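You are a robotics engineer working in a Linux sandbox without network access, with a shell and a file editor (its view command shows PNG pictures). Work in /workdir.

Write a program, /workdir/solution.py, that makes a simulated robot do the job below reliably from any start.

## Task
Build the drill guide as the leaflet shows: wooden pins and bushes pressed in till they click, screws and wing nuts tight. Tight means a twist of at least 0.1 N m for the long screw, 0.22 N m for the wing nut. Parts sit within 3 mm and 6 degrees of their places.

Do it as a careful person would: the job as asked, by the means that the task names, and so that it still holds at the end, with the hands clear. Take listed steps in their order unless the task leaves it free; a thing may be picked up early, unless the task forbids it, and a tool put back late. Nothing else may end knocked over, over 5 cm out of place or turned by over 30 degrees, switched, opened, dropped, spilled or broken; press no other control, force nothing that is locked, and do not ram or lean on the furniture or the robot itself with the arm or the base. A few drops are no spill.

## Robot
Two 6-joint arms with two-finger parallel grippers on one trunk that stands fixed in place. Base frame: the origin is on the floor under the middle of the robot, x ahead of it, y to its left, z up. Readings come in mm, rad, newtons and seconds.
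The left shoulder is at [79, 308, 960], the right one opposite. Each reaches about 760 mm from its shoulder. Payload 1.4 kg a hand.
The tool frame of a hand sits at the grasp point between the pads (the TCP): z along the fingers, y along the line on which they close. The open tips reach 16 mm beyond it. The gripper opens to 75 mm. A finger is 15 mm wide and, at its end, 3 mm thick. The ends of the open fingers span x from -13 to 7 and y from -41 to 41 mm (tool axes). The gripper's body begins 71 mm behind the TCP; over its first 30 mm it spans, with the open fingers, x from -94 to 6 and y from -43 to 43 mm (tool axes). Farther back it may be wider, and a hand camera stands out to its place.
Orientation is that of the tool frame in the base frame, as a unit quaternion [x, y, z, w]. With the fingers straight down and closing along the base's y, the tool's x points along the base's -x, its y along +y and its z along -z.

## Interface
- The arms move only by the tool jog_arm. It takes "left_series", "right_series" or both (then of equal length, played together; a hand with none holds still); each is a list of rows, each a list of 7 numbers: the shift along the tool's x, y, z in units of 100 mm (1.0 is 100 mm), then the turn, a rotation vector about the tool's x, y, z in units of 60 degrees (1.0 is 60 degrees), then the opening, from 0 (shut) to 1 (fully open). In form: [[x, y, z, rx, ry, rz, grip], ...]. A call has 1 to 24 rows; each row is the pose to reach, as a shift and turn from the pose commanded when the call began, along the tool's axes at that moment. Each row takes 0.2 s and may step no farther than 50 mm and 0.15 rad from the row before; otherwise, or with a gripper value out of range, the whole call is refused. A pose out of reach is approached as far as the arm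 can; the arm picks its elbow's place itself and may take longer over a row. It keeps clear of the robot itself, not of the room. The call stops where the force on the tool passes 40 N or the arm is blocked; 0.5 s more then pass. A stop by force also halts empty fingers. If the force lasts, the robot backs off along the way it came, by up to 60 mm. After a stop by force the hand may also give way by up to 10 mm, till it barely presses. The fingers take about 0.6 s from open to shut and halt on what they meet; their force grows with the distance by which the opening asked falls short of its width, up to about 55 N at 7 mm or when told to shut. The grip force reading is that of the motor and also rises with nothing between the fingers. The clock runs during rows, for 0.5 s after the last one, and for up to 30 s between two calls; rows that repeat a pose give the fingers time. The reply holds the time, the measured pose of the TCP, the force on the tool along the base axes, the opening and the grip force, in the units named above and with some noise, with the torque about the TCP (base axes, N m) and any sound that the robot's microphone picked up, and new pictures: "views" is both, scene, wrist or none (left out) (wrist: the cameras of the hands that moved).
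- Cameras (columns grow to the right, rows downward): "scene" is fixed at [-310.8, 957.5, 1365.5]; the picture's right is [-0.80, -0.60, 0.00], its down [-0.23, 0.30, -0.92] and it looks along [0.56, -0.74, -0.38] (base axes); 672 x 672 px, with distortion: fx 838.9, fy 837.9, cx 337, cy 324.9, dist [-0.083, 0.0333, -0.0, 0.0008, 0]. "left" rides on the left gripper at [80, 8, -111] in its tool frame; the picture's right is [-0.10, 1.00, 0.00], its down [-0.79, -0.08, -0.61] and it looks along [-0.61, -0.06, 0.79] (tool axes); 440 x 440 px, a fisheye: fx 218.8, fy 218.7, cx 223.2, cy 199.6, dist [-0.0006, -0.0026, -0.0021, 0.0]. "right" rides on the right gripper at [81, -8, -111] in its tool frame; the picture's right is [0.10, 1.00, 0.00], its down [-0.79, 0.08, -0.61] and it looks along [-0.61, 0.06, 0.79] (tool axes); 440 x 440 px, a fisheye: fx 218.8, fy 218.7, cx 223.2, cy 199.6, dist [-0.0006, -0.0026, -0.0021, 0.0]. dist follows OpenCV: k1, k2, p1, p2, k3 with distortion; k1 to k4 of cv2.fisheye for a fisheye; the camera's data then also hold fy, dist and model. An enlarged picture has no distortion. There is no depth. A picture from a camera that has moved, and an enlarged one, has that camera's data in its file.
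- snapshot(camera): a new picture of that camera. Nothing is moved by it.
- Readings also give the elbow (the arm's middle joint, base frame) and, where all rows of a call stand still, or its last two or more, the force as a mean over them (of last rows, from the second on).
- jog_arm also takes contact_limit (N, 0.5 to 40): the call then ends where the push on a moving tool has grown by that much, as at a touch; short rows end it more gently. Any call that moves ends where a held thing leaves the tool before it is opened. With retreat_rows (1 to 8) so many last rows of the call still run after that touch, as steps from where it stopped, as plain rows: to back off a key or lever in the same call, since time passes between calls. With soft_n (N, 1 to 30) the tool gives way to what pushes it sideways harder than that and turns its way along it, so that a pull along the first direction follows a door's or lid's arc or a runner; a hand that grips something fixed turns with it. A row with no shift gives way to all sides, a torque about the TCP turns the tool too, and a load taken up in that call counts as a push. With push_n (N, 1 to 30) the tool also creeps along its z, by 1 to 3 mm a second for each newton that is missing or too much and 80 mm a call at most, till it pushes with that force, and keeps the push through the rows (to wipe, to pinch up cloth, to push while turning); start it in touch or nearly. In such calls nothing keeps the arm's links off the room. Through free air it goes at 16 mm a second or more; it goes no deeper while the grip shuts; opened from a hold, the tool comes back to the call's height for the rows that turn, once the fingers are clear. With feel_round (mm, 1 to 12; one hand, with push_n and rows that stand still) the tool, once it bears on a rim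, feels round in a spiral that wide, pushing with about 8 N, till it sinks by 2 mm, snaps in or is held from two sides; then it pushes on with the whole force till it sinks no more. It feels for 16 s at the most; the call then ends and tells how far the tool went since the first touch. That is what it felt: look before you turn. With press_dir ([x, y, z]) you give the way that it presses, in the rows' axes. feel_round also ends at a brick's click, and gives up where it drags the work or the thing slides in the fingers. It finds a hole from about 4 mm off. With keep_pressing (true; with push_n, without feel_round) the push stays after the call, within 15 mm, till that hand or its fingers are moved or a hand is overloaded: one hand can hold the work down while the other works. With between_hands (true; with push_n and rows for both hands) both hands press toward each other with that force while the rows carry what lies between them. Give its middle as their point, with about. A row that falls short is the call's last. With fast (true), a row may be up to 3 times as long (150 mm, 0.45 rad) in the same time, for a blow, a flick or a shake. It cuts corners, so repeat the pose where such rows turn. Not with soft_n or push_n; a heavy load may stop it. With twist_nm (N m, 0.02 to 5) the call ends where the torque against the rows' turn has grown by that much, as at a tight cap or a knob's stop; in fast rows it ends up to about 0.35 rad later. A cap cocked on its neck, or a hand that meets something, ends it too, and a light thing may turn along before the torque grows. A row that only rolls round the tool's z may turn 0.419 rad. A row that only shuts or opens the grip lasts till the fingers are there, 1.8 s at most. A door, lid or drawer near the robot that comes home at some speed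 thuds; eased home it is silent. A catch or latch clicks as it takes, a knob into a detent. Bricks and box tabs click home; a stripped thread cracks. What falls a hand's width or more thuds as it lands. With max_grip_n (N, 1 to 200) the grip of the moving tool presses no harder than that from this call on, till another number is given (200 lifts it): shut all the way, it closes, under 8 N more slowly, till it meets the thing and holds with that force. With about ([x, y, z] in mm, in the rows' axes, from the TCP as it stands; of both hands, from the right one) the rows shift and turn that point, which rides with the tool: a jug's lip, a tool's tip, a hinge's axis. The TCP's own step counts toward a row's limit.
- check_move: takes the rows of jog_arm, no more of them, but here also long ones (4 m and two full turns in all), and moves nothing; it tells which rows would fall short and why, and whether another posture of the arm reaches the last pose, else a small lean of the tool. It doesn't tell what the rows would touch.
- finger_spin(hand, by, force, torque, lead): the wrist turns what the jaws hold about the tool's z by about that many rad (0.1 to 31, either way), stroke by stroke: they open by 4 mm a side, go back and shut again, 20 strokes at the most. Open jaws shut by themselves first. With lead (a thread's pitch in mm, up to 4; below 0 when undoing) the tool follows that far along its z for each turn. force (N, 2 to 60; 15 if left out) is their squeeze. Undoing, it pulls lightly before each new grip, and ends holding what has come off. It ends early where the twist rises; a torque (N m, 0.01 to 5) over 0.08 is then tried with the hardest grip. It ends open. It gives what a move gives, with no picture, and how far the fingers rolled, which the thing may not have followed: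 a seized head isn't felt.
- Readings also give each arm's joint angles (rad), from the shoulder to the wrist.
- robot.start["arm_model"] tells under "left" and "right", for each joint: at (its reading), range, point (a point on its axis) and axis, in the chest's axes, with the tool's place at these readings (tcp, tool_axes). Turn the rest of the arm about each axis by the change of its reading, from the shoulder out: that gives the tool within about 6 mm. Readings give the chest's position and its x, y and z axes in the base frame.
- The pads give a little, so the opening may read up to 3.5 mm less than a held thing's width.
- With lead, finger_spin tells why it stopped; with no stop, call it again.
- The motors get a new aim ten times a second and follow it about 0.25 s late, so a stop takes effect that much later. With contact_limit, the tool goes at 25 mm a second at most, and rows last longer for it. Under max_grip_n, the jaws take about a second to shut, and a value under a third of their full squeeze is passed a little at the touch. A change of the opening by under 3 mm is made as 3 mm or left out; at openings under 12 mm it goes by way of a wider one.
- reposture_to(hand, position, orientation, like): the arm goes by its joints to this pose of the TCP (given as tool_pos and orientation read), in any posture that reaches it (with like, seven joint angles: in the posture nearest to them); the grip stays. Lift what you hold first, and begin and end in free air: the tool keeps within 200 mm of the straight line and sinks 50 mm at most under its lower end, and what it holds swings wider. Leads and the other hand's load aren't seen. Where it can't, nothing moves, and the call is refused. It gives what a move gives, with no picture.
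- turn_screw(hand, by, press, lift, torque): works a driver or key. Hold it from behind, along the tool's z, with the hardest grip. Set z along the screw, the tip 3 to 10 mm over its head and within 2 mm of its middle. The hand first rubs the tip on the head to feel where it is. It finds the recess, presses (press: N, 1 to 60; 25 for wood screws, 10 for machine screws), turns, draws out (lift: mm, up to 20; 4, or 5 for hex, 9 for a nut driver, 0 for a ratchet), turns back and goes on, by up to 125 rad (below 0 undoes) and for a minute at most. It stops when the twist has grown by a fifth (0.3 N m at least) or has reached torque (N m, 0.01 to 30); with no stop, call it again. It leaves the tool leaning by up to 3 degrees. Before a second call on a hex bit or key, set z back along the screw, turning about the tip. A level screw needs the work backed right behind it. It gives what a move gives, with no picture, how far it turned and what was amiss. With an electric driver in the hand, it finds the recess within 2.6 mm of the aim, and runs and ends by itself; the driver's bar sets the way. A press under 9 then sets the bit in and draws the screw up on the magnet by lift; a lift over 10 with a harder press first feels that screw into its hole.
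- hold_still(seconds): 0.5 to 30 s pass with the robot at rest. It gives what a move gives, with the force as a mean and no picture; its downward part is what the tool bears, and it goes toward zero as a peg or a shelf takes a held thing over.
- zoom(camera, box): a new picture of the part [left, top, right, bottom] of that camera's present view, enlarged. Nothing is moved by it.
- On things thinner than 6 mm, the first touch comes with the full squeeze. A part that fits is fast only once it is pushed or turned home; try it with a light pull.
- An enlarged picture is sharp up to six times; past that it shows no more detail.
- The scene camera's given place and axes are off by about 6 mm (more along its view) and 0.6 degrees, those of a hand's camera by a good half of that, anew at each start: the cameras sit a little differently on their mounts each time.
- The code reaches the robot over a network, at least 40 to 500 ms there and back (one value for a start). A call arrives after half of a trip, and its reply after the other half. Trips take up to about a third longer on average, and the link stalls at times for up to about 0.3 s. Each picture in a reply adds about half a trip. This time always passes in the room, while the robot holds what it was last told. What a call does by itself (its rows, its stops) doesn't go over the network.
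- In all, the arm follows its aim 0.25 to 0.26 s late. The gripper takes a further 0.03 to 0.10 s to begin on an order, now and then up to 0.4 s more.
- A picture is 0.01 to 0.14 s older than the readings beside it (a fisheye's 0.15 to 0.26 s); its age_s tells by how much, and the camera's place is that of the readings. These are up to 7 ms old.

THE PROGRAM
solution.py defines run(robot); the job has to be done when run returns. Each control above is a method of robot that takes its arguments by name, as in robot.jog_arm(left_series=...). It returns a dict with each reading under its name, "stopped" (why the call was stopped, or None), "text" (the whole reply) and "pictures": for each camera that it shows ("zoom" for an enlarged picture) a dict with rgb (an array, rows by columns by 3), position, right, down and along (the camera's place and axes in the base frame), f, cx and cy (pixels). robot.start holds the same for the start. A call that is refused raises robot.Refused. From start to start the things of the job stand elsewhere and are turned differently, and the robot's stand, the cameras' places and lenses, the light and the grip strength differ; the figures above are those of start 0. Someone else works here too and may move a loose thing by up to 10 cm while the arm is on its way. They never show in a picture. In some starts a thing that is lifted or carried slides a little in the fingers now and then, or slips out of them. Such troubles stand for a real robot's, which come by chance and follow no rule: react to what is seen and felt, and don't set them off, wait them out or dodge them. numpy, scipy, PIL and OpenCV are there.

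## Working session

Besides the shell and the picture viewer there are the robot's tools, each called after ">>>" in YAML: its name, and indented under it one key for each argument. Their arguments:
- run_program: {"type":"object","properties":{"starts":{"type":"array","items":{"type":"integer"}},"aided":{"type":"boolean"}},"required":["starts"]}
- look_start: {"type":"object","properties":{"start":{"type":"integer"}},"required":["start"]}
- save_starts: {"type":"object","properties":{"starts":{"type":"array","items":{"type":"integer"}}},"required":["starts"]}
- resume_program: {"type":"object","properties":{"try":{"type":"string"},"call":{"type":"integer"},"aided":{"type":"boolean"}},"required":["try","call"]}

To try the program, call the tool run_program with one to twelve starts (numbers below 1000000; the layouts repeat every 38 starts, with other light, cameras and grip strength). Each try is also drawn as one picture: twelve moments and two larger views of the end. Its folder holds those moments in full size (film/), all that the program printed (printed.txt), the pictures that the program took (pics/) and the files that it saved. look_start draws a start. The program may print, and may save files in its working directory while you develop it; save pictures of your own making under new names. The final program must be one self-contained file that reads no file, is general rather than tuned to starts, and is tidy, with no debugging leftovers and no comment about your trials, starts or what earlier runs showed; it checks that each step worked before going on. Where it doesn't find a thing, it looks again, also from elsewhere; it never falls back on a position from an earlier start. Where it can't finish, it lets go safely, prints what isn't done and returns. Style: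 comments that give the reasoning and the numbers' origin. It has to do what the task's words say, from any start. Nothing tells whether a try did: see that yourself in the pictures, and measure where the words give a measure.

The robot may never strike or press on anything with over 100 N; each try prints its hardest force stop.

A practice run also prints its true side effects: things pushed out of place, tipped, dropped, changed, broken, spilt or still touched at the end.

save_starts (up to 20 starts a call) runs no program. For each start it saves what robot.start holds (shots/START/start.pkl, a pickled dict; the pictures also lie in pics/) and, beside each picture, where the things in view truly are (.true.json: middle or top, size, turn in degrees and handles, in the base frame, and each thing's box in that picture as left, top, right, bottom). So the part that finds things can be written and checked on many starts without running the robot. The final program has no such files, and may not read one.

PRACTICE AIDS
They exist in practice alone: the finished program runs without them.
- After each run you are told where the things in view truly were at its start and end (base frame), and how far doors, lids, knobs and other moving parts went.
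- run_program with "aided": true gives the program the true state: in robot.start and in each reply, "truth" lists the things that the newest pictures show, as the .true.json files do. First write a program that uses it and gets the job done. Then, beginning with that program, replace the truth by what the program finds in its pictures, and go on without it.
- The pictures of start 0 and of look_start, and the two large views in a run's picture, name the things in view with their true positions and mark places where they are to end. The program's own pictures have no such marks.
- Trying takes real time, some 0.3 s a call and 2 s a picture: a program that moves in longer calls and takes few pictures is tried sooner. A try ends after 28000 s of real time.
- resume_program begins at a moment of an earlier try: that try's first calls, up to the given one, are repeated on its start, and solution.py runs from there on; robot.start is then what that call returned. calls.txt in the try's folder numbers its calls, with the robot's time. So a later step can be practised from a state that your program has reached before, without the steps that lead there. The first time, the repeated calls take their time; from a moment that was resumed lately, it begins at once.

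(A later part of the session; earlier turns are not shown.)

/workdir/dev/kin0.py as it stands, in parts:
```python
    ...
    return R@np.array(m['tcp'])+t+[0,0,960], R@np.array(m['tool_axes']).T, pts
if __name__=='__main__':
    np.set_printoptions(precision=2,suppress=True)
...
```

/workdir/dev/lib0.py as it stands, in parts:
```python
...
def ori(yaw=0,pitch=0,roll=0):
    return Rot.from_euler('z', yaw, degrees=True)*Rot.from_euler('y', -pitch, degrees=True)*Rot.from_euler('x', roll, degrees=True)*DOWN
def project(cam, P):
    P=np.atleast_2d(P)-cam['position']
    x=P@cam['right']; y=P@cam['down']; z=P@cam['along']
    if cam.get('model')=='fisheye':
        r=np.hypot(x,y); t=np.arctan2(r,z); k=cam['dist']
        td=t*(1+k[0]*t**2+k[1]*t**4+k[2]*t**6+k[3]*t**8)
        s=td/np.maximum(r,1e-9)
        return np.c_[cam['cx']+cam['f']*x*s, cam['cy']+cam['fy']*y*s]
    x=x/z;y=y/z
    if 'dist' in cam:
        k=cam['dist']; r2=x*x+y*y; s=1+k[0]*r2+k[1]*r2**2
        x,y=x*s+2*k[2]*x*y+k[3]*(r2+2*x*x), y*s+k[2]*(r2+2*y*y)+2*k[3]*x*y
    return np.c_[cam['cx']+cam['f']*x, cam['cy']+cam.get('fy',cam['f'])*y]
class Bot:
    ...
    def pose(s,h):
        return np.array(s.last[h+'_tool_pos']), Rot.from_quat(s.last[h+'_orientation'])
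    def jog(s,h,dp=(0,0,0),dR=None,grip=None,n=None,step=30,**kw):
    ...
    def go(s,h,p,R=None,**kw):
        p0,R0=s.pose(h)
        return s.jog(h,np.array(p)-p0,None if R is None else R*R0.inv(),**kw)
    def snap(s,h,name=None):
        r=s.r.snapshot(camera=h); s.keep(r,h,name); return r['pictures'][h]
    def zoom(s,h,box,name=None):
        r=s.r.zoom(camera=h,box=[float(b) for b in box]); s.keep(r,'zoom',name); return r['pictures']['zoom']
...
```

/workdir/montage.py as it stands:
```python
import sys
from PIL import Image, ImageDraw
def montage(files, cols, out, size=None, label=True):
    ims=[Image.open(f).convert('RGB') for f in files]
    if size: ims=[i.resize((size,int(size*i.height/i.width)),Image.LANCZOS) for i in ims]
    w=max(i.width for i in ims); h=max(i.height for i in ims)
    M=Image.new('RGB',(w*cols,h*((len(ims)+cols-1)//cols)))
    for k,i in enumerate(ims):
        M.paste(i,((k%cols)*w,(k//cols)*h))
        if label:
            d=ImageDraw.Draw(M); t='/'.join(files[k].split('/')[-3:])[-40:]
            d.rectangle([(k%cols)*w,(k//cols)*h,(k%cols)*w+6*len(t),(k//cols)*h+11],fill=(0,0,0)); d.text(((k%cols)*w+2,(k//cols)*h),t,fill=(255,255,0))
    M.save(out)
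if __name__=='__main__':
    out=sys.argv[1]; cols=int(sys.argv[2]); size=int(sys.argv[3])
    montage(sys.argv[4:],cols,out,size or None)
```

```bash
cd /workdir; cat runs/008_start0/printed.txt | head -34
```

```text
dict_keys(['stopped', 'text', 'taken', 'pictures'])
a 2.7 [-0.9  1.2  2.3] [ 0.  -0.3  0.2] [5.4, 1.3, 0.1] 
hold 4.4 [-0.9  0.3  2. ] [ 0.  -0.2  0.1] [-1.9, -0.1, 0.7] 
hold 6.0 [-0.9  0.3  2. ] [ 0.  -0.2  0.1] [-2.7, -0.9, 0.8] 
hold 7.7 [-0.9  0.3  2. ] [ 0.  -0.2  0.1] [-1.7, -1.6, 0.3] 
step0 1 8.6 [1.1 0.5 1.9] [ 0.  -0.3  0.1] [-9.2, -3.1, -0.4] 
step0 1 9.5 [1.4 0.4 1.3] [ 0.  -0.3  0.1] [-5.8, -1.6, -0.8] 
step0 1 10.3 [2.3 1.2 1.6] [ 0.1 -0.3  0.1] [-3.1, -1.4, 0.4] 
step0 1 11.2 [3.1 1.3 1.9] [ 0.1 -0.3  0.1] [-3.6, -0.9, -0.1] 
step0 1 12.1 [4.  2.  1.1] [ 0.  -0.3  0.1] [-9.3, -4.0, -1.2] 
step0 1 13.0 [5.2 1.2 1.3] [ 0.  -0.3  0. ] [-4.6, -0.1, -0.7] 
step0 -1 13.9 [5.2 1.5 1.5] [ 0.1 -0.5  0.1] [-0.3, -0.9, -0.2] 
step0 -1 14.8 [4.8 1.3 1.1] [ 0.  -0.3  0.1] [2.1, 0.2, 0.2] 
step0 -1 15.6 [ 2.9  0.9 -0.6] [-0.1  0.   0.1] [1.4, 0.8, 0.0] 
step0 -1 16.5 [ 1.9  1.  -1. ] [-0.1  0.2  0.1] [3.3, 0.9, 0.0] 
step0 -1 17.4 [ 0.7  0.5 -1.2] [-0.2  0.3  0.1] [3.3, 0.1, -0.1] 
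step0 -1 18.3 [-0.9  0.  -1.4] [-0.2  0.5  0.1] [2.5, 1.4, -0.6] 
step1 1 19.2 [-1.1  0.5 -1.5] [-0.2  0.6  0.2] [0.9, -0.6, 0.0] 
step1 1 20.1 [-1.4  1.5 -1.3] [-0.2  0.5  0.2] [3.3, 0.9, -0.2] 
step1 1 21.2 [-1.5  1.3 -1.4] [-0.2  0.6  0.1] [-8.4, -3.3, -2.5] 
step1 1 22.0 [-1.6  2.1 -1.3] [-0.2  0.6  0.1] [-8.4, -2.9, -1.0] 
step1 1 22.9 [-0.1  3.7  0.5] [-0.1  0.1  0.1] [-1.8, -1.9, -0.2] 
step1 1 23.8 [-0.2  4.1  0.5] [-0.1  0.1  0.2] [-2.4, -0.1, -0.9] 
step1 -1 24.7 [-0.1  4.1  0.5] [-0.1  0.1  0.2] [-1.0, -1.3, -0.2] 
step1 -1 25.6 [0.  3.8 0.5] [0.  0.  0.1] [1.1, 0.7, 0.4] 
step1 -1 26.5 [-0.2  2.  -0.7] [-0.1  0.2  0. ] [-2.1, -1.2, 0.8] 
step1 -1 27.4 [-0.5  2.4 -0.5] [-0.1  0.2  0. ] [1.0, 1.3, -0.3] 
step1 -1 28.3 [-0.4  2.1 -0.5] [-0.1  0.2  0. ] [1.6, 0.9, 0.9] 
step1 -1 29.2 [-0.6  1.4 -1.1] [-0.1  0.3  0. ] [2.2, 0.9, -0.1] 
step2 1 30.1 [-0.8  1.1 -1.1] [-0.2  0.5  0. ] [-4.7, -1.3, -0.9] 
step2 1 30.9 [-0.8  1.1 -0.8] [-0.2  0.5  0. ] [-0.9, 0.6, -0.2] 
step2 1 31.8 [-0.9  1.4 -0.1] [-0.2  0.3  0. ] [0.6, 1.6, -0.8] 
step2 1 32.7 [-1.5  1.2  0.9] [-0.2  0.3  0.1] [0.0, -0.3, -1.2] 
step2 1 33.6 [-1.4  1.2  0.8] [-0.2  0.3  0.1] [1.6, 0.9, -1.0] 
```

```bash
cd /workdir; cat > dev/kin.py <<'EOF'
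import numpy as np
from scipy.spatial.transform import Rotation as Rot
def rx(a): c,s=np.cos(a),np.sin(a); return np.array([[1,0,0],[0,c,-s],[0,s,c]])
def ry(a): c,s=np.cos(a),np.sin(a); return np.array([[c,0,s],[0,1,0],[-s,0,c]])
def rz(a): c,s=np.cos(a),np.sin(a); return np.array([[c,-s,0],[s,c,0],[0,0,1]])
SIDE={'left':1,'right':-1}
TOOL=np.array([[0,0,1.],[0,1,0],[-1,0,0]])
def canon(h,j): s=SIDE[h]; return np.array([-s*j[0],j[1],j[3]-np.pi/2,j[4],s*(j[5]-np.pi/2),-s*j[6]])
def fk(h,q,full=False):
    R=rz(q[0]); p=np.array([60,300*SIDE[h],960.]); J=[(p,R[:,2])]
    p=p+R@[20,0,0]; J.append((p,R[:,1])); R=R@ry(q[1])
    p=p+R@[0,0,264]; J.append((p,R[:,1])); R=R@ry(q[2])
    p=p+R@[245,0,60]; J.append((p,R[:,1])); R=R@ry(q[3])
    p=p+R@[74,0,0]; J.append((p,R[:,2])); R=R@rz(q[4]); J.append((p,R[:,0])); R=R@rx(q[5])
    p=p+R@[166.3,0,-44]
    return (p,R@TOOL,J) if full else (p,R@TOOL)
def ik(h,p,R,margin=.03):
    C=p-166.3*R[:,2]-44*R[:,0]-[60,300*SIDE[h],960]
    a=np.arctan2(C[1],C[0]); M=rz(-a)@R@TOOL.T
    w=np.arcsin(np.clip(M[1,0],-1,1)); pit=np.arctan2(-M[2,0],M[0,0])
    N=rz(-w)@ry(-pit)@M; roll=np.arctan2(N[2,1],N[1,1])
    u=np.hypot(C[0],C[1])-20-74*np.cos(pit); v=C[2]+74*np.sin(pit)
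    L1,L2=264,np.hypot(245,60); c=(u*u+v*v-L1*L1-L2*L2)/(2*L1*L2)
    if abs(c)>1: return None
    b=np.arccos(c); q1=np.arctan2(u,v)-np.arctan2(L2*np.sin(b),L1+L2*c); q2=b-np.arctan2(245,60)
    q=np.array([a,q1,q2,pit-q1-q2,w,roll])
    lo=np.array([-2.5,-1.536,-1.536,-1.536,-1.536,-2.059]); hi=np.array([2.5,2.059,1.483,1.536,1.536,2.059])
    return q if np.all(q>lo+margin) and np.all(q<hi-margin) else None
EOF
cat > solution.py <<'EOF'
import sys,time; sys.path.insert(0,'/workdir/dev')
from lib0 import *
from kin import *
def run(robot):
    b=Bot(robot); rng=np.random.default_rng(1)
    w=[t for t in robot.start['truth'] if t['name']=='wide washer']
    o=np.array([w[0]['centre'][0]-475, min(t['centre'][1] for t in w)+422,0]); pickle.dump((o,robot.start['truth']),open('o.pk','wb'))
    for h in ('right','left'):
        k=0
        while k<30:
            p=np.array([rng.uniform(400,590),rng.uniform(-300,80) if h=='right' else rng.uniform(-80,300),rng.uniform(850,930)])+o
            R=Rot.from_euler('z',rng.uniform(-100,100)*(k%2),degrees=True)*ori(0,rng.uniform(-10,25),rng.uniform(-15,15))
            if ik(h,p,R.as_matrix(),.1) is None or p[0]>520: continue
            p0,R0=b.pose(h)
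            if (R*R0.inv()).magnitude()>1.5: continue
            b.go(h,p,R); b.last=robot.hold_still(seconds=.5)
            b.snap(h,f'{h}{k:02d}'); k+=1
        b.go(h,[300,350*SIDE[h],980],ori())
EOF
```

```text
(no output)
```

>>> run_program:
  starts: [0,1,10]
  aided: true

```text
start 0: the program ran to its end; ended at 226 s after 182 calls; force stops 0; side effects: none; picture: runs/009_start0/film.png
truly, at the start (base frame, mm): guide fence middle [455.0, -112.0, 752.0], turned -90.0 degrees; bush plate middle [385.0, -112.0, 748.0], turned -90.0 degrees; stop block middle [357.0, -311.0, 752.0], turned -12.0 degrees; wide washer middle [475.0, -362.0, 753.0], turned -90.0 degrees; stop block middle [573.0, -484.0, 752.0], turned -83.0 degrees; wide washer middle [475.0, -422.0, 753.0], turned -90.0 degrees; index pin middle [348.0, 77.0, 762.0], turned 179.0 degrees; blue drill bush middle [454.0, 331.0, 752.0], turned -91.0 degrees; red drill bush middle [500.0, 321.0, 752.0], turned 64.0 degrees; blue drill bush middle [352.0, 36.0, 752.0], turned -68.0 degrees; red drill bush middle [598.0, 149.0, 752.0], turned 95.0 degrees; blue drill bush middle [599.0, 211.0, 752.0], turned -165.0 degrees; red drill bush middle [368.0, 247.0, 752.0], turned -107.0 degrees; blue drill bush middle [341.0, 180.0, 752.0], turned -114.0 degrees; locating pin middle [525.0, 288.0, 764.0], turned -90.0 degrees; long screw middle [329.0, 219.0, 744.0], turned 108.0 degrees
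truly, at the end (base frame, mm): guide fence middle [455.0, -112.0, 752.0], turned -90.0 degrees; bush plate middle [385.0, -112.0, 748.0], turned -90.0 degrees; stop block middle [357.0, -311.0, 752.0], turned -12.0 degrees; wide washer middle [475.0, -362.0, 753.0], turned -90.0 degrees; stop block middle [573.0, -484.0, 752.0], turned -83.0 degrees; wide washer middle [475.0, -422.0, 753.0], turned -90.0 degrees; index pin middle [348.0, 77.0, 762.0], turned 179.0 degrees; blue drill bush middle [454.0, 331.0, 752.0], turned -91.0 degrees; red drill bush middle [500.0, 321.0, 752.0], turned 64.0 degrees; blue drill bush middle [352.0, 36.0, 752.0], turned -68.0 degrees; red drill bush middle [598.0, 149.0, 752.0], turned 95.0 degrees; blue drill bush middle [599.0, 211.0, 752.0], turned -165.0 degrees; red drill bush middle [368.0, 247.0, 752.0], turned -107.0 degrees; blue drill bush middle [341.0, 180.0, 752.0], turned -114.0 degrees; locating pin middle [525.0, 288.0, 764.0], turned -90.0 degrees; long screw middle [329.0, 219.0, 744.0], turned 108.0 degrees

start 1: the program ran to its end; ended at 231 s after 182 calls; force stops 0; side effects: jig tools pz was pushed out of place; picture: runs/009_start1/film.png
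truly, at the start (base frame, mm): guide fence middle [355.0, -112.0, 752.0], turned -90.0 degrees; bush plate middle [285.0, -112.0, 748.0], turned -90.0 degrees; stop block middle [263.0, -304.0, 752.0], turned 74.0 degrees; wide washer middle [375.0, -362.0, 753.0], turned -90.0 degrees; stop block middle [256.0, -367.0, 752.0], turned 109.0 degrees; wide washer middle [375.0, -422.0, 753.0], turned -90.0 degrees; index pin middle [286.0, 70.0, 762.0], turned 119.0 degrees; blue drill bush middle [235.0, 220.0, 752.0], turned -147.0 degrees; red drill bush middle [265.0, 158.0, 752.0], turned 107.0 degrees; blue drill bush middle [332.0, 207.0, 753.0], turned -84.0 degrees; red drill bush middle [465.0, 236.0, 752.0], turned 31.0 degrees; blue drill bush middle [237.0, 305.0, 752.0], turned 131.0 degrees; red drill bush middle [379.0, 158.0, 752.0], turned 106.0 degrees; blue drill bush middle [230.0, 162.0, 752.0], turned 78.0 degrees; locating pin middle [425.0, 288.0, 764.0], turned -90.0 degrees; long screw middle [260.0, 34.0, 746.0], turned -19.0 degrees
truly, at the end (base frame, mm): guide fence middle [355.0, -112.0, 752.0], turned -90.0 degrees; bush plate middle [285.0, -112.0, 748.0], turned -90.0 degrees; stop block middle [263.0, -304.0, 752.0], turned 74.0 degrees; wide washer middle [375.0, -362.0, 753.0], turned -90.0 degrees; stop block middle [256.0, -367.0, 752.0], turned 109.0 degrees; wide washer middle [375.0, -422.0, 753.0], turned -90.0 degrees; index pin middle [286.0, 70.0, 762.0], turned 119.0 degrees; blue drill bush middle [235.0, 220.0, 752.0], turned -147.0 degrees; red drill bush middle [265.0, 158.0, 752.0], turned 107.0 degrees; blue drill bush middle [332.0, 207.0, 752.0], turned -84.0 degrees; red drill bush middle [465.0, 236.0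, 752.0], turned 31.0 degrees; blue drill bush middle [237.0, 305.0, 752.0], turned 131.0 degrees; red drill bush middle [379.0, 158.0, 752.0], turned 106.0 degrees; blue drill bush middle [230.0, 162.0, 752.0], turned 78.0 degrees; locating pin middle [425.0, 288.0, 764.0], turned -90.0 degrees; long screw middle [260.0, 34.0, 746.0], turned -19.0 degrees

start 10: the program ran to its end; ended at 225 s after 182 calls; force stops 0; side effects: none; picture: runs/009_start10/film.png
truly, at the start (base frame, mm): guide fence middle [405.0, -162.0, 752.0], turned -90.0 degrees; bush plate middle [335.0, -162.0, 748.0], turned -90.0 degrees; stop block middle [385.0, -563.0, 752.0], turned -154.0 degrees; wide washer middle [425.0, -412.0, 753.0], turned -90.0 degrees; stop block middle [350.0, -383.0, 752.0], turned 123.0 degrees; wide washer middle [425.0, -472.0, 753.0], turned -90.0 degrees; index pin middle [421.0, 252.0, 762.0], turned 31.0 degrees; blue drill bush middle [289.0, 5.0, 752.0], turned 27.0 degrees; red drill bush middle [313.0, 91.0, 752.0], turned 79.0 degrees; blue drill bush middle [506.0, 125.0, 752.0], turned -43.0 degrees; red drill bush middle [412.0, 48.0, 752.0], turned 16.0 degrees; blue drill bush middle [280.0, 251.0, 752.0], turned 30.0 degrees; red drill bush middle [323.0, 133.0, 750.0], turned -75.0 degrees; blue drill bush middle [521.0, 55.0, 752.0], turned -140.0 degrees; locating pin middle [475.0, 238.0, 764.0], turned -90.0 degrees; long screw middle [536.0, 176.0, 746.0], turned 102.0 degrees
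truly, at the end (base frame, mm): guide fence middle [405.0, -162.0, 752.0], turned -90.0 degrees; bush plate middle [335.0, -162.0, 748.0], turned -90.0 degrees; stop block middle [385.0, -563.0, 752.0], turned -154.0 degrees; wide washer middle [425.0, -412.0, 753.0], turned -90.0 degrees; stop block middle [350.0, -383.0, 752.0], turned 123.0 degrees; wide washer middle [425.0, -472.0, 753.0], turned -90.0 degrees; index pin middle [421.0, 252.0, 762.0], turned 31.0 degrees; blue drill bush middle [289.0, 5.0, 752.0], turned 27.0 degrees; red drill bush middle [313.0, 91.0, 752.0], turned 79.0 degrees; blue drill bush middle [506.0, 125.0, 752.0], turned -43.0 degrees; red drill bush middle [412.0, 48.0, 752.0], turned 16.0 degrees; blue drill bush middle [280.0, 251.0, 752.0], turned 30.0 degrees; red drill bush middle [323.0, 133.0, 750.0], turned -75.0 degrees; blue drill bush middle [521.0, 55.0, 752.0], turned -140.0 degrees; locating pin middle [475.0, 238.0, 764.0], turned -90.0 degrees; long screw middle [536.0, 176.0, 746.0], turned 102.0 degrees
```

```bash
cd /workdir; for s in 0 1 10; do ls -l --time-style=full-iso runs/009_start$s/right00.png runs/009_start$s/left29.png; done; python3 montage.py pics/m1.png 5 350 runs/009_start{0,1,10}/{right01,right02,right05,left03,left04}.png
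```

```text
-rw-r--r-- 1 agent agent 295182 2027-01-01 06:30:48.378142618 +0000 runs/009_start0/left29.png
-rw-r--r-- 1 agent agent 250070 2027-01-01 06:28:23.850137336 +0000 runs/009_start0/right00.png
-rw-r--r-- 1 agent agent 251365 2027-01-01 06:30:59.750143034 +0000 runs/009_start1/left29.png
-rw-r--r-- 1 agent agent 261881 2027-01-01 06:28:23.598137327 +0000 runs/009_start1/right00.png
-rw-r--r-- 1 agent agent 255086 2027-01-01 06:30:45.398142509 +0000 runs/009_start10/left29.png
-rw-r--r-- 1 agent agent 261777 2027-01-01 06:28:23.954137340 +0000 runs/009_start10/right00.png
```

View /workdir/pics/m1.png

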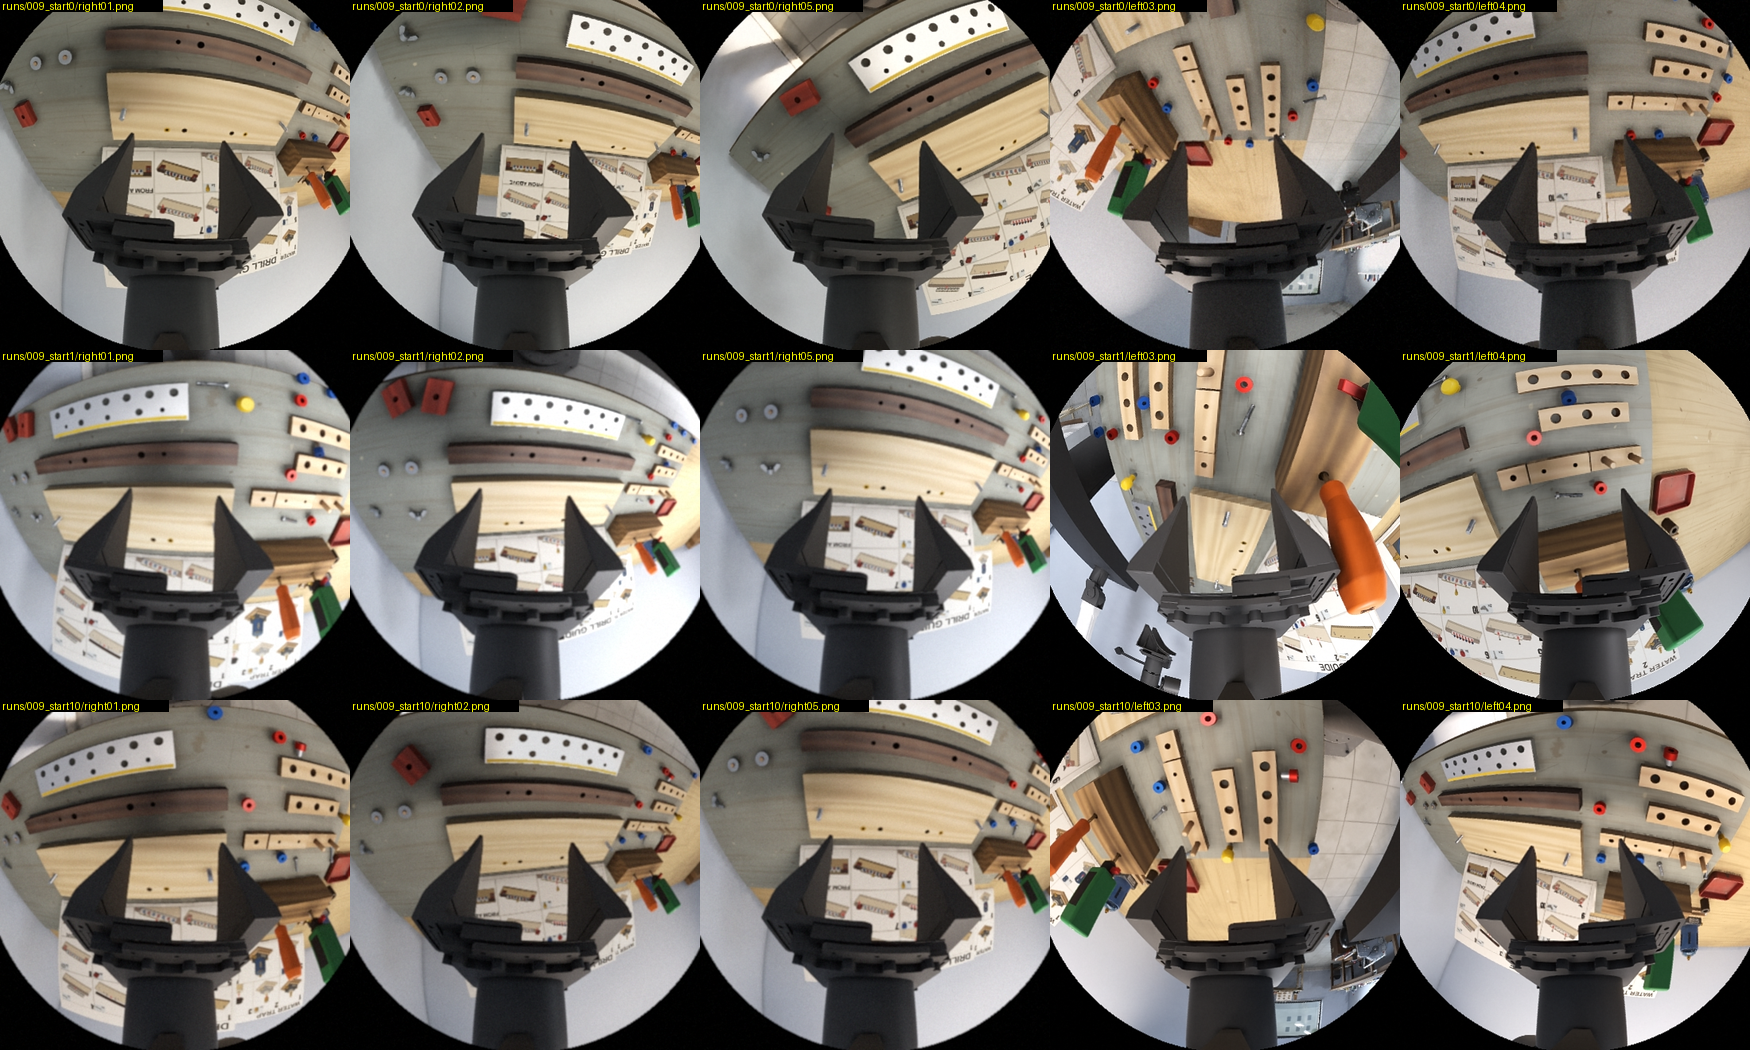

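```bash
cd /workdir; cat > dev/cal1.py <<'EOF'
import pickle,glob,cv2,sys
from lib0 import *
from kin import *
from scipy.optimize import least_squares
from scipy.ndimage import map_coordinates
np.set_printoptions(precision=2,suppress=True,linewidth=170)
H=[(372,-112+32*i,754,12.2) for i in range(-3,4)]+[(395,-112+s*48,754,10.6) for s in(-1,1)]+[(395,-112+s*80,754,6.8) for s in(-1,1)]+[(396,-112,754,8.6)]
H+=[(455,-112+s*48,762,10.6) for s in(-1,1)]+[(455,-112+s*80,762,6.6) for s in(-1,1)]
H+=[(610,-112+s*48,763,10.) for s in(-1,1)]+[(610,-112+s*80,763,6) for s in(-1,1)]
H+=[(405,168+40*i,756,13) for i in range(4)]+[(460,188+40*i,756,13) for i in range(3)]+[(525,162,758,6),(525,204,758,6)]
H=np.array(H,float)
def blobs(rgb):
    g=np.log(rgb.max(2).astype(np.float32)+15); best=0
    for s in (1.2,1.8,2.6,3.6):
        L=cv2.GaussianBlur(g,(0,0),s); xx=cv2.Sobel(L,-1,2,0,ksize=3)/4; yy=cv2.Sobel(L,-1,0,2,ksize=3)/4; xy=cv2.Sobel(L,-1,1,1,ksize=3)/4
        best=np.maximum(best,s*s*((xx+yy)/2-np.sqrt(((xx-yy)/2)**2+xy**2)))
    m=(best==cv2.dilate(best,np.ones((5,5))))&(best>.06); y,x=np.nonzero(m); return np.c_[x,y].astype(float)
def adj(c,x,piv):
    c=dict(c); R=Rot.from_rotvec(x[3:]); c['position']=R.apply(c['position']-piv)+piv+x[:3]
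    for k in('right','down','along'): c[k]=R.apply(c[k])
    return c
def solve(d,o):
    c=d['pic']; h=d['h']; piv=np.array(d['read'][h+'_tool_pos']); P=H[:,:3]+o; B=blobs(c['rgb'])
    def vis(u): return (u[:,0]>8)&(u[:,0]<432)&(u[:,1]>5)&((u[:,1]<175)|((abs(u[:,0]-220)>145)&(u[:,1]<300)))
    u=project(c,P); v=vis(u)
    if v.sum()<6: return
    hyp=[]
    for i in np.nonzero(v)[0]:
        for b in B[np.linalg.norm(B-u[i],axis=1)<30]:
            s=b-u[i]; e=np.linalg.norm((u[v]+s)[:,None]-B,axis=2).min(1); hyp.append((np.exp(-e**2/18).sum(),tuple(s)))
    best=None
    for _,s in sorted(hyp)[::-1][:6]:
        x=np.zeros(6); uu=u+s
        for tol in(6,5,4,3,2):
            D=np.linalg.norm(uu[:,None]-B,axis=2); j=D.argmin(1); ok=(D.min(1)<tol)&vis(uu)
            if ok.sum()<3: break
            x=least_squares(lambda x:np.r_[(project(adj(c,x,piv),P[ok])-B[j[ok]]).ravel(),x[:3]/8,x[3:]/.08],x).x; uu=project(adj(c,x,piv),P)
        if best is None or ok.sum()>best[0]: best=(ok.sum(),x,ok)
    n,x,ok=best
    if n<8: return
    a=np.arange(16)*np.pi/8; rim=np.concatenate([p+np.c_[np.cos(a),np.sin(a),0*a]*D/2 for p,D in zip(P[ok],H[ok,3])]); T=np.tile(np.c_[-np.sin(a),np.cos(a),0*a],(ok.sum(),1)); cen=np.repeat(P[ok],16,0)
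    g=cv2.GaussianBlur(c['rgb'].astype(np.float32).mean(2),(0,0),.5)
    for it in range(3):
        cc=adj(c,x,piv); u=project(cc,rim); t=project(cc,rim+.1*T)-u; nrm=np.c_[t[:,1],-t[:,0]]; nrm/=np.linalg.norm(nrm,axis=1)[:,None]; nrm*=np.sign(((u-project(cc,cen))*nrm).sum(1))[:,None]
        s=np.arange(-2.5,2.6,.25); S=u[:,None]+s[None,:,None]*nrm[:,None]; pr=map_coordinates(g,[S[...,1],S[...,0]],order=3,mode='nearest'); gr=np.maximum(np.diff(pr,axis=1),0)**3+1e-9
        off=(gr*(s[1:]+s[:-1])/2).sum(1)/gr.sum(1); tgt=u+off[:,None]*nrm
        r=least_squares(lambda x:np.r_[((project(adj(c,x[:6],piv),rim)-tgt)*nrm).sum(1)+x[6],x[:3]/40,x[3:6]/.4],np.r_[x,0],loss='soft_l1',f_scale=.3); x=r.x[:6]
    cov=np.linalg.inv(r.jac.T@r.jac)[:6,:6]*.3**2*4
    return x,n,np.std(r.fun),cov
if __name__=='__main__':
  for run in sys.argv[1:]:
    o,_=pickle.load(open(run+'/o.pk','rb')); out=[]
    for f in sorted(glob.glob(run+'/*.pkl')):
        d=pickle.load(open(f,'rb')); d['h']=h='left' if 'left' in f else 'right'; r=solve(d,o)
        if r is None: continue
        q=canon(h,d['read'][h+'_joint angles']); c=adj(d['pic'],r[0],np.array(d['read'][h+'_tool_pos'])); del c['rgb']; del d['pic']['rgb']
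        out.append((h,q,d['pic'],c,r[3],d['read']))
        if len(sys.argv)==2: print(f[-11:],r[0][:3],np.degrees(r[0][3:]),r[1],round(r[2],2),np.sqrt(np.diag(r[3]))*[1,1,1,57,57,57],q)
    pickle.dump(out,open(run+'/poses.pk','wb'))
EOF
cd dev; python3 cal1.py ../runs/009_start0 | awk 'NR%2==0'; python3 cal1.py ../runs/009_start1 ../runs/009_start10
```

```text
/left01.pkl [-0.81 -2.28 -2.68] [-0.52  0.47  1.41] 8 0.14 [0.55 0.45 0.56 0.27 0.25 0.16] [-0.06  0.76 -0.3   1.03 -0.25  1.11]
/left03.pkl [ 2.76  5.87 -3.7 ] [-0.3   0.62  1.55] 9 0.13 [1.07 0.66 0.77 0.27 0.32 0.17] [-0.48  0.46 -0.06  1.12  0.41 -1.94]
/left05.pkl [ 1.41 -0.   -4.88] [0.11 0.58 1.15] 24 0.13 [0.33 0.23 0.12 0.06 0.14 0.03] [-0.53  0.64 -0.25  1.    0.06 -0.3 ]
/left07.pkl [ 3.36 -0.27 -2.53] [-0.52  0.72  1.12] 18 0.36 [0.28 0.22 0.38 0.08 0.1  0.04] [-0.07  0.51  0.04  0.9  -0.12 -0.53]
/left09.pkl [ 2.13  0.5  -4.78] [-0.28  0.51  1.24] 21 0.13 [0.37 0.25 0.2  0.07 0.14 0.04] [-0.43  0.6  -0.2   1.02  0.2  -0.23]
/left11.pkl [ 2.26  2.2  -3.08] [-0.49  0.39  1.02] 9 0.15 [0.77 0.55 0.32 0.3  0.39 0.11] [-0.17  0.52  0.05  0.8   0.23 -1.34]
/left13.pkl [ 1.44  0.82 -5.1 ] [0.2  0.78 1.33] 19 0.22 [0.61 0.3  0.19 0.09 0.21 0.04] [-0.55  0.78 -0.57  1.1  -0.09  0.08]
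/left15.pkl [ 1.75 -0.89 -4.64] [-0.4   0.58  1.12] 20 0.15 [0.5  0.24 0.36 0.08 0.17 0.03] [-0.33  0.61 -0.28  0.98  0.13  0.05]
/left18.pkl [ 2.86 -0.62 -3.5 ] [-0.89  0.33  0.86] 8 0.28 [0.48 0.33 0.46 0.15 0.26 0.1 ] [-0.16  0.48  0.17  0.52  0.27 -0.14]
/left20.pkl [ 3.32  2.6  -4.96] [-0.01  0.71  1.26] 23 0.13 [0.22 0.17 0.11 0.04 0.11 0.03] [-0.56  0.7  -0.25  0.84  0.15 -0.55]
/left23.pkl [ 4.41  3.81 -4.06] [-0.13  0.24  1.7 ] 10 0.38 [0.73 0.62 0.29 0.17 0.29 0.07] [-0.51  0.67 -0.35  1.42  0.27 -1.46]
/left25.pkl [ 1.53  0.3  -4.36] [-0.52  0.34  1.37] 21 0.17 [0.44 0.15 0.33 0.07 0.21 0.04] [-0.37  0.37  0.28  0.69  0.21  0.21]
/left28.pkl [ 3.8   1.07 -3.81] [-0.05  0.64  1.54] 19 0.2 [0.48 0.25 0.32 0.07 0.22 0.04] [-0.29  0.61 -0.09  1.07 -0.11 -0.31]
right00.pkl [ 0.26  0.95 -0.68] [-1.23 -0.86 -0.75] 24 0.18 [0.62 0.15 0.44 0.06 0.21 0.04] [ 0.14  0.49 -0.08  1.    0.23  0.15]
right02.pkl [-0.52  1.05  0.89] [-0.68 -1.09 -0.89] 17 0.15 [0.68 0.31 0.78 0.15 0.2  0.08] [ 0.1   0.27  0.2   0.74 -0.05  0.09]
right04.pkl [ 1.84 -0.37 -1.04] [-0.92 -1.48 -0.9 ] 22 0.12 [0.38 0.15 0.15 0.05 0.17 0.03] [ 0.59  0.65 -0.23  0.98 -0.15  0.58]
right06.pkl [ 1.12 -0.91 -1.25] [-1.34 -0.97 -0.95] 25 0.19 [0.38 0.11 0.27 0.05 0.18 0.03] [ 0.26  0.6  -0.08  0.92  0.23  0.27]
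right08.pkl [ 1.34 -0.94  0.22] [-0.69 -1.43 -0.98] 12 0.32 [0.31 0.17 0.21 0.09 0.19 0.05] [ 0.5   0.66 -0.08  0.69 -0.3   0.49]
right10.pkl [ 1.67  0.62 -1.85] [-1.41 -0.98 -0.42] 23 0.2 [0.68 0.18 0.58 0.07 0.24 0.05] [ 0.07  0.55 -0.12  1.2   0.24  0.08]
right12.pkl [ 0.47  0.17 -0.93] [-1.23 -0.8  -0.7 ] 22 0.19 [0.41 0.17 0.43 0.06 0.19 0.05] [0.08 0.46 0.17 0.83 0.22 0.07]
right14.pkl [0.93 1.13 0.7 ] [-0.93 -1.35 -0.64] 14 0.17 [0.72 0.53 0.95 0.24 0.23 0.08] [ 0.19  0.54 -0.15  1.04 -0.28  0.18]
right16.pkl [ 1.66  1.17 -0.98] [-1.   -1.82 -0.44] 17 0.14 [0.53 0.31 0.27 0.13 0.24 0.06] [ 0.44  0.69 -0.27  1.16 -0.23  0.44]
right18.pkl [ 1.2   0.42 -0.58] [-0.9  -1.03 -0.85] 9 0.16 [0.45 0.49 0.55 0.26 0.19 0.07] [ 0.19  0.78 -0.45  1.03  0.    0.19]
right21.pkl [ 0.48  1.29 -0.21] [-1.1  -1.23 -0.69] 20 0.17 [0.54 0.18 0.43 0.08 0.21 0.05] [ 0.23  0.57 -0.12  1.02  0.02  0.14]
right23.pkl [ 0.49  2.32 -0.51] [-0.87 -1.58 -0.57] 23 0.13 [0.46 0.12 0.22 0.05 0.21 0.03] [ 0.55  0.69 -0.26  1.06 -0.26  0.13]
right25.pkl [ 1.14 -0.19 -2.23] [-1.44 -0.86 -0.6 ] 25 0.16 [0.5  0.15 0.36 0.06 0.2  0.03] [ 0.19  0.67 -0.26  1.15  0.26  0.45]
right27.pkl [-0.74  1.96  1.  ] [-0.55 -0.99 -0.83] 21 0.23 [0.44 0.22 0.52 0.08 0.14 0.05] [ 0.3   0.15  0.32  0.68 -0.05 -0.46]
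right29.pkl [ 1.52 -0.54 -0.58] [-0.88 -1.52 -0.87] 17 0.2 [0.39 0.17 0.24 0.08 0.2  0.05] [ 0.46  0.59 -0.03  0.91 -0.22  0.28]
```

```bash
cd /workdir; cat > dev/cal2.py <<'EOF'
import pickle,sys
from kin import *
from scipy.optimize import least_squares
np.set_printoptions(precision=2,suppress=True,linewidth=170)
def Rc(c): return np.c_[c['right'],c['down'],c['along']]
def grav(h,q):
    p,R,J=fk(h,q,True)
    M=[(1.4,(J[1][0]+J[2][0])/2,1),(1.0,(J[2][0]+J[3][0])/2,2),(.45,(J[3][0]+J[4][0])/2,3),(.4,J[4][0]+R[:,2]*20,4),(.7,p-R[:,2]*90-R[:,0]*44,5)]
    return np.array([sum(np.cross((c-J[j][0])/1000,[0,0,-9.81*m])@J[j][1] for m,c,k in M if k>=j) for j in range(6)])
for run in sys.argv[1:]:
  D=pickle.load(open(run+'/poses.pk','rb'))
  for h in('left','right'):
    E=[d for d in D if d[0]==h]
    ms=[]
    for _,q,c0,c,cov,rd in E:
        p,R=fk(h,q); ms.append(np.r_[R.T@(c0['position']-p),Rot.from_matrix(R.T@Rc(c0)).as_rotvec()])
    m=np.mean(ms,0); print(run,h,len(E),m*[1,1,1,57.3,57.3,57.3],np.std(ms,0)*[1,1,1,57,57,57])
    G=[grav(h,e[1]) for e in E]
    def res(x,raw=False):
        out=[]
        for (_,q,c0,c,cov,rd),g in zip(E,G):
            p0,R0=fk(h,q); t=R0.T@(c0['position']-p0); Rm=R0.T@Rc(c0)
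            p,R=fk(h,q+x[:6]+x[12:18]*g+x[21:27]*(q-[0,.6,-.1,1,0,0])); pc=p+R@(t+x[6:9])+x[18:21]; Rr=R@Rot.from_rotvec(x[9:12]).as_matrix()@Rm
            dR=Rot.from_matrix(Rc(c)@Rr.T); piv=np.array(rd[h+'_tool_pos'])
            e=np.r_[c['position']-(dR.apply(pc-piv)+piv),dR.as_rotvec()]
            out.append(e if raw else np.linalg.solve(np.linalg.cholesky(cov+np.diag([.2,.2,.2,.001,.001,.001])**2),e))
        return np.array(out)
    for name,pr in [('off',[.05]*6+[3]*3+[.006]*3+[1e-6]*6+[1e-4]*3+[1e-6]*6),('flex',[.05]*6+[3]*3+[.006]*3+[.01]*6+[1e-4]*3+[1e-6]*6),('flex+base',[.05]*6+[3]*3+[.006]*3+[.01]*6+[3]*3+[1e-6]*6),('all',[.05]*6+[3]*3+[.006]*3+[.01]*6+[3]*3+[.02]*6)]:
        pr=np.array(pr); r=least_squares(lambda y:np.r_[res(y*pr).ravel(),y],np.zeros(len(pr)),loss='soft_l1'); x=r.x*pr
        e=res(x,True); print('  ',name,'cost %.0f'%r.cost,'mad',1.48*np.median(abs(e),0)*[1,1,1,57,57,57],'off',x[:6]*57.3,'cam',x[6:12]*[1,1,1,57,57,57]); 
        if name!='off': print('         flex',x[12:18]*57.3,x[18:21],x[21:27]*100)
EOF
cd dev; python3 cal2.py ../runs/009_start0 ../runs/009_start1 ../runs/009_start10
```

```text
../runs/009_start0 left 27 [  81.03    7.52 -111.13  -28.41  -31.37   91.8 ] [0.31 0.37 0.23 0.05 0.04 0.05]
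   off cost 265 mad [0.47 1.74 0.72 0.18 0.13 0.18] off [ 0.55  0.84 -0.76  0.68 -0.6  -0.89] cam [-1.5  -1.24  2.22 -0.15 -0.25  0.01]
   flex cost 225 mad [0.3  1.45 0.64 0.14 0.14 0.18] off [ 0.54 -0.01 -2.38  0.41 -0.75 -0.88] cam [-2.29 -1.56  3.2  -0.33 -0.13  0.03]
         flex [-0.    0.04  0.4   0.11 -0.7  -0.  ] [0. 0. 0.] [-0. -0. -0. -0.  0.  0.]
   flex+base cost 150 mad [0.36 0.49 0.59 0.2  0.24 0.2 ] off [ 0.08 -3.13  1.1   0.48 -0.76 -1.3 ] cam [-1.9  -1.9   1.36 -0.42 -0.19  0.02]
         flex [-0.    0.18  0.05  0.19 -0.01  0.  ] [ 8.03  1.84 -6.14] [-0. -0. -0.  0. -0.  0.]
   all cost 138 mad [0.42 0.39 0.48 0.18 0.16 0.15] off [-0.07 -1.77  1.12 -0.34 -0.72 -1.3 ] cam [-1.78 -1.73  0.91 -0.36 -0.22  0.02]
         flex [ 0.    0.16  0.    0.45 -0.06  0.  ] [ 5.34  2.65 -0.5 ] [-0.77 -1.08 -0.28  0.58  0.   -0.1 ]
../runs/009_start0 right 29 [  80.04   -7.8  -111.17  -30.54  -27.75   81.13] [0.26 0.25 0.26 0.06 0.05 0.04]
   off cost 196 mad [0.59 1.17 0.51 0.19 0.28 0.14] off [ 0.29 -0.09  0.55 -0.52 -1.15  0.94] cam [-0.56  1.25  0.07  0.2  -0.67 -0.02]
   flex cost 174 mad [0.82 0.97 0.33 0.17 0.21 0.16] off [ 0.26 -1.32  1.37 -0.89 -1.08  0.91] cam [-1.07  1.56  0.89  0.33 -0.49 -0.02]
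         flex [-0.    0.08 -0.08  0.56 -0.04 -0.  ] [ 0.  0. -0.] [-0. -0.  0.  0.  0. -0.]
   flex+base cost 151 mad [0.55 0.7  0.27 0.15 0.2  0.16] off [ 0.26 -2.97  2.83 -0.35 -1.19  0.92] cam [-1.01  1.05 -1.65  0.22 -0.42 -0.03]
         flex [-0.    0.15 -0.3   0.56 -0.09 -0.  ] [ 3.13  1.47 -7.11] [-0.  0.  0. -0.  0. -0.]
   all cost 133 mad [0.5  0.82 0.21 0.14 0.18 0.11] off [ 0.46 -0.02  0.32 -0.39 -1.2   0.95] cam [-0.75  1.01 -1.86  0.23 -0.47 -0.03]
         flex [-0.   -0.05  0.03  0.23  0.05 -0.  ] [ 0.11  0.37 -4.3 ] [-0.92  2.13  0.59  0.33  0.13 -0.13]
../runs/009_start1 left 26 [  80.79    7.21 -110.91  -28.46  -31.37   91.7 ] [0.52 0.3  0.3  0.05 0.06 0.05]
   off cost 254 mad [0.84 1.68 0.57 0.17 0.24 0.17] off [ 0.07  0.65  0.06 -0.32  0.43 -0.79] cam [ 4.26  0.79 -1.94  0.18 -0.62 -0.02]
   flex cost 204 mad [0.4  1.54 0.52 0.12 0.16 0.15] off [ 0.1  -0.52 -0.78 -0.04  0.37 -0.78] cam [ 3.77  0.45  1.87  0.03 -0.56  0.  ]
         flex [-0.    0.05  0.19  0.55  1.07 -0.  ] [ 0.  0. -0.] [-0. -0. -0.  0. -0.  0.]
   flex+base cost 164 mad [0.53 0.87 0.71 0.13 0.2  0.18] off [-0.17 -1.61  0.63 -0.11  0.36 -1.  ] cam [ 3.94  0.37  0.62  0.03 -0.53 -0.02]
         flex [0.   0.1  0.06 0.49 0.79 0.  ] [ 3.87  0.69 -2.09] [-0. -0. -0.  0.  0. -0.]
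   all cost 157 mad [0.57 1.04 0.66 0.1  0.19 0.15] off [-0.3  -1.68  0.67 -0.28  0.37 -0.99] cam [ 3.77  0.41  0.39  0.03 -0.5  -0.02]
         flex [-0.    0.14  0.02  0.56  0.01 -0.  ] [ 2.61  1.19 -1.18] [-0.45 -0.84 -0.09  0.13 -0.83 -0.  ]
../runs/009_start1 right 28 [  80.04   -7.67 -111.17  -30.59  -27.74   81.01] [0.26 0.27 0.18 0.05 0.05 0.04]
   off cost 515 mad [1.37 2.62 1.28 0.29 0.35 0.2 ] off [-0.76  1.25 -0.65  1.37 -0.46 -1.67] cam [ 2.47  7.01 -2.82  1.02 -0.14 -0.14]
   flex cost 451 mad [1.07 2.51 1.18 0.45 0.32 0.22] off [-0.67  2.15 -1.69  2.1  -0.63 -1.58] cam [ 4.48  6.09 -0.18  0.87 -0.28 -0.13]
         flex [-0.   -0.06 -0.02  0.91 -1.02  0.  ] [0. 0. 0.] [-0. -0.  0. -0.  0.  0.]
   flex+base cost 164 mad [0.36 0.87 0.98 0.18 0.25 0.17] off [ 0.01 -2.1   2.26  2.52 -0.99 -0.94] cam [ 5.33  3.62 -0.72  0.42 -0.54 -0.1 ]
         flex [ 0.    0.16 -0.35  1.15  0.64  0.  ] [11.79  2.8  -5.78] [-0.  0.  0.  0.  0.  0.]
   all cost 148 mad [0.57 0.96 0.79 0.17 0.27 0.06] off [ 0.18 -0.26  1.46  1.88 -0.89 -0.97] cam [ 5.35  3.96 -0.65  0.54 -0.51 -0.1 ]
         flex [ 0.    0.02 -0.19  1.32  0.1   0.  ] [10.43  1.65 -1.94] [-0.59  1.36  0.24  0.76 -0.72  0.11]
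../runs/009_start10 left 21 [  81.03    7.95 -110.98  -28.37  -31.31   91.79] [0.25 0.47 0.29 0.07 0.07 0.06]
   off cost 620 mad [0.97 1.36 1.92 0.27 0.55 0.11] off [-0.98 -1.86  2.75 -3.97  0.76 -5.37] cam [ 8.17  7.73 -2.87  1.18 -0.44 -0.13]
   flex cost 493 mad [1.3  1.93 1.16 0.35 0.5  0.13] off [-0.54 -6.51  4.64 -4.69 -0.09 -5.  ] cam [ 6.42  4.12  1.4   0.4  -0.25 -0.12]
         flex [-0.    0.33 -0.07  0.28  3.99 -0.  ] [-0.  0. -0.] [ 0.  0. -0. -0. -0.  0.]
   flex+base cost 318 mad [0.42 0.77 0.86 0.11 0.12 0.09] off [-0.01 -2.    0.01 -4.04 -0.26 -4.57] cam [ 4.46  2.13 -0.54  0.11 -0.29 -0.06]
         flex [-0.    0.13  0.17  0.15  1.09  0.  ] [-14.34   2.98  -0.36] [-0.  0. -0. -0. -0.  0.]
   all cost 314 mad [0.34 0.77 0.74 0.09 0.14 0.1 ] off [-0.1  -2.17  0.14 -3.91 -0.29 -4.57] cam [ 4.51  2.06 -0.63  0.07 -0.3  -0.06]
         flex [ 0.    0.15  0.09 -0.11  0.18 -0.  ] [-15.16   3.45  -0.74] [-0.33 -1.09 -0.58 -0.97 -1.06  0.03]
../runs/009_start10 right 27 [  80.05   -8.09 -111.15  -30.53  -27.68   81.15] [0.22 0.24 0.22 0.07 0.06 0.04]
   off cost 312 mad [1.46 1.14 1.54 0.15 0.56 0.24] off [ 0.61 -0.57  1.54 -2.54 -0.67  1.6 ] cam [ 2.79 -1.16 -2.28 -0.31 -0.75  0.04]
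   flex cost 179 mad [0.64 1.31 0.52 0.19 0.24 0.21] off [ 0.37 -3.73  2.61 -2.85 -0.49  1.42] cam [ 0.73  0.3   1.67 -0.19 -0.42  0.01]
         flex [ 0.    0.2  -0.    0.45  1.59  0.  ] [-0. -0. -0.] [ 0.  0. -0.  0. -0.  0.]
   flex+base cost 126 mad [0.24 0.53 0.4  0.17 0.21 0.22] off [ 0.14 -3.09  2.41 -1.85 -0.54  1.2 ] cam [ 0.47  0.58  0.11 -0.2  -0.36  0.02]
         flex [-0.    0.17 -0.27  0.69  0.46  0.  ] [-3.82  0.64 -5.4 ] [-0.  0.  0. -0. -0.  0.]
   all cost 103 mad [0.2  0.43 0.31 0.15 0.16 0.1 ] off [ 0.3  -0.42  0.6  -2.27 -0.46  1.18] cam [ 0.72  0.78  0.08 -0.11 -0.38  0.02]
         flex [ 0.   -0.01  0.    0.59 -0.01 -0.  ] [-6.48 -0.4  -1.72] [-0.91  1.69  0.31  0.51 -0.68 -0.05]
```

```bash
cd /workdir; cat > solution.py <<'EOF'
import sys,time; sys.path.insert(0,'/workdir/dev')
from lib0 import *
from kin import *
def run(robot):
    b=Bot(robot); cam=robot.start['pictures']['scene']
    def sz(P,half,name):
        P=np.array(P); u=project(cam,P)[0]; d=(P-cam['position'])@cam['along']; r=cam['f']*half/d
        u=np.clip(u,r,671-r); b.zoom('scene',[u[0]-r,u[1]-r,u[0]+r,u[1]+r],name)
    def hz(h,P,r,name):
        c=b.snap(h); u=np.clip(project(c,np.array(P))[0],r,439-r); b.zoom(h,[u[0]-r,u[1]-r,u[0]+r,u[1]+r],name)
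    h='left'; P=np.array([330,380,1000.]); v=P-cam['position']; az=np.degrees(np.arctan2(v[1],v[0])); print(az,v)
    for name,yaw,g in [('side',az+90,.3),('front',az,.3),('frontopen',az,1)]:
        b.go(h,P,ori(yaw),grip=g); b.go(h,P,ori(yaw)); b.go(h,P,ori(yaw))
        sz(P+[0,0,70],135,name+'_all'); sz(P+[0,0,20],48,name+'_tip')
    b.go(h,[300,300,950],ori())
    r=robot.snapshot(camera='left'); T=r['truth']
    b.go('right',[380,-400,900],ori()); T=robot.snapshot(camera='right')['truth']; print([t for t in T if 'wing' in t['name']])
    k=0
    for t in T:
        if 'wing' in t['name']:
            for yaw in (-70,0,70):
                R=ori(yaw); p=np.array(t['centre'])-R.apply([-15,0,45]); b.go('right',p,R); b.go('right',p,R); hz('right',t['centre'],37,f'nut{k}'); k+=1
    R=ori(); p=np.array([260,34,746])-R.apply([-15,0,55]); b.go('right',p+[0,0,60],R); b.go('right',p,R); hz('right',[260,34,746],37,'screw0')
    R=ori(90); p=np.array([260,34,746])-R.apply([-15,0,55]); b.go('right',p+[0,0,60],R); b.go('right',p,R); hz('right',[260,34,746],37,'screw1')
EOF
```

```text
(no output)
```

>>> run_program:
  starts: [1]
  aided: true

```text
start 1: the program ran to its end; ended at 30 s after 27 calls; force stops 0; side effects: none; picture: runs/010_start1/film.png
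truly, at the start (base frame, mm): guide fence middle [355.0, -112.0, 752.0], turned -90.0 degrees; bush plate middle [285.0, -112.0, 748.0], turned -90.0 degrees; stop block middle [263.0, -304.0, 752.0], turned 74.0 degrees; wide washer middle [375.0, -362.0, 753.0], turned -90.0 degrees; stop block middle [256.0, -367.0, 752.0], turned 109.0 degrees; wide washer middle [375.0, -422.0, 753.0], turned -90.0 degrees; index pin middle [286.0, 70.0, 762.0], turned 119.0 degrees; blue drill bush middle [235.0, 220.0, 752.0], turned -147.0 degrees; red drill bush middle [265.0, 158.0, 752.0], turned 107.0 degrees; blue drill bush middle [332.0, 207.0, 753.0], turned -84.0 degrees; red drill bush middle [465.0, 236.0, 752.0], turned 31.0 degrees; blue drill bush middle [237.0, 305.0, 752.0], turned 131.0 degrees; red drill bush middle [379.0, 158.0, 752.0], turned 106.0 degrees; blue drill bush middle [230.0, 162.0, 752.0], turned 78.0 degrees; locating pin middle [425.0, 288.0, 764.0], turned -90.0 degrees; long screw middle [260.0, 34.0, 746.0], turned -19.0 degrees
truly, at the end (base frame, mm): guide fence middle [355.0, -112.0, 752.0], turned -90.0 degrees; bush plate middle [285.0, -112.0, 748.0], turned -90.0 degrees; stop block middle [263.0, -304.0, 752.0], turned 74.0 degrees; wide washer middle [375.0, -362.0, 753.0], turned -90.0 degrees; stop block middle [256.0, -367.0, 752.0], turned 109.0 degrees; wide washer middle [375.0, -422.0, 753.0], turned -90.0 degrees; index pin middle [286.0, 70.0, 762.0], turned 119.0 degrees; blue drill bush middle [235.0, 220.0, 752.0], turned -147.0 degrees; red drill bush middle [265.0, 158.0, 752.0], turned 107.0 degrees; blue drill bush middle [332.0, 207.0, 753.0], turned -84.0 degrees; red drill bush middle [465.0, 236.0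, 752.0], turned 31.0 degrees; blue drill bush middle [237.0, 305.0, 752.0], turned 131.0 degrees; red drill bush middle [379.0, 158.0, 752.0], turned 106.0 degrees; blue drill bush middle [230.0, 162.0, 752.0], turned 78.0 degrees; locating pin middle [425.0, 288.0, 764.0], turned -90.0 degrees; long screw middle [260.0, 34.0, 746.0], turned -19.0 degrees
-52.76612135675631 [ 346.7 -456.2 -123.3]
[]
```

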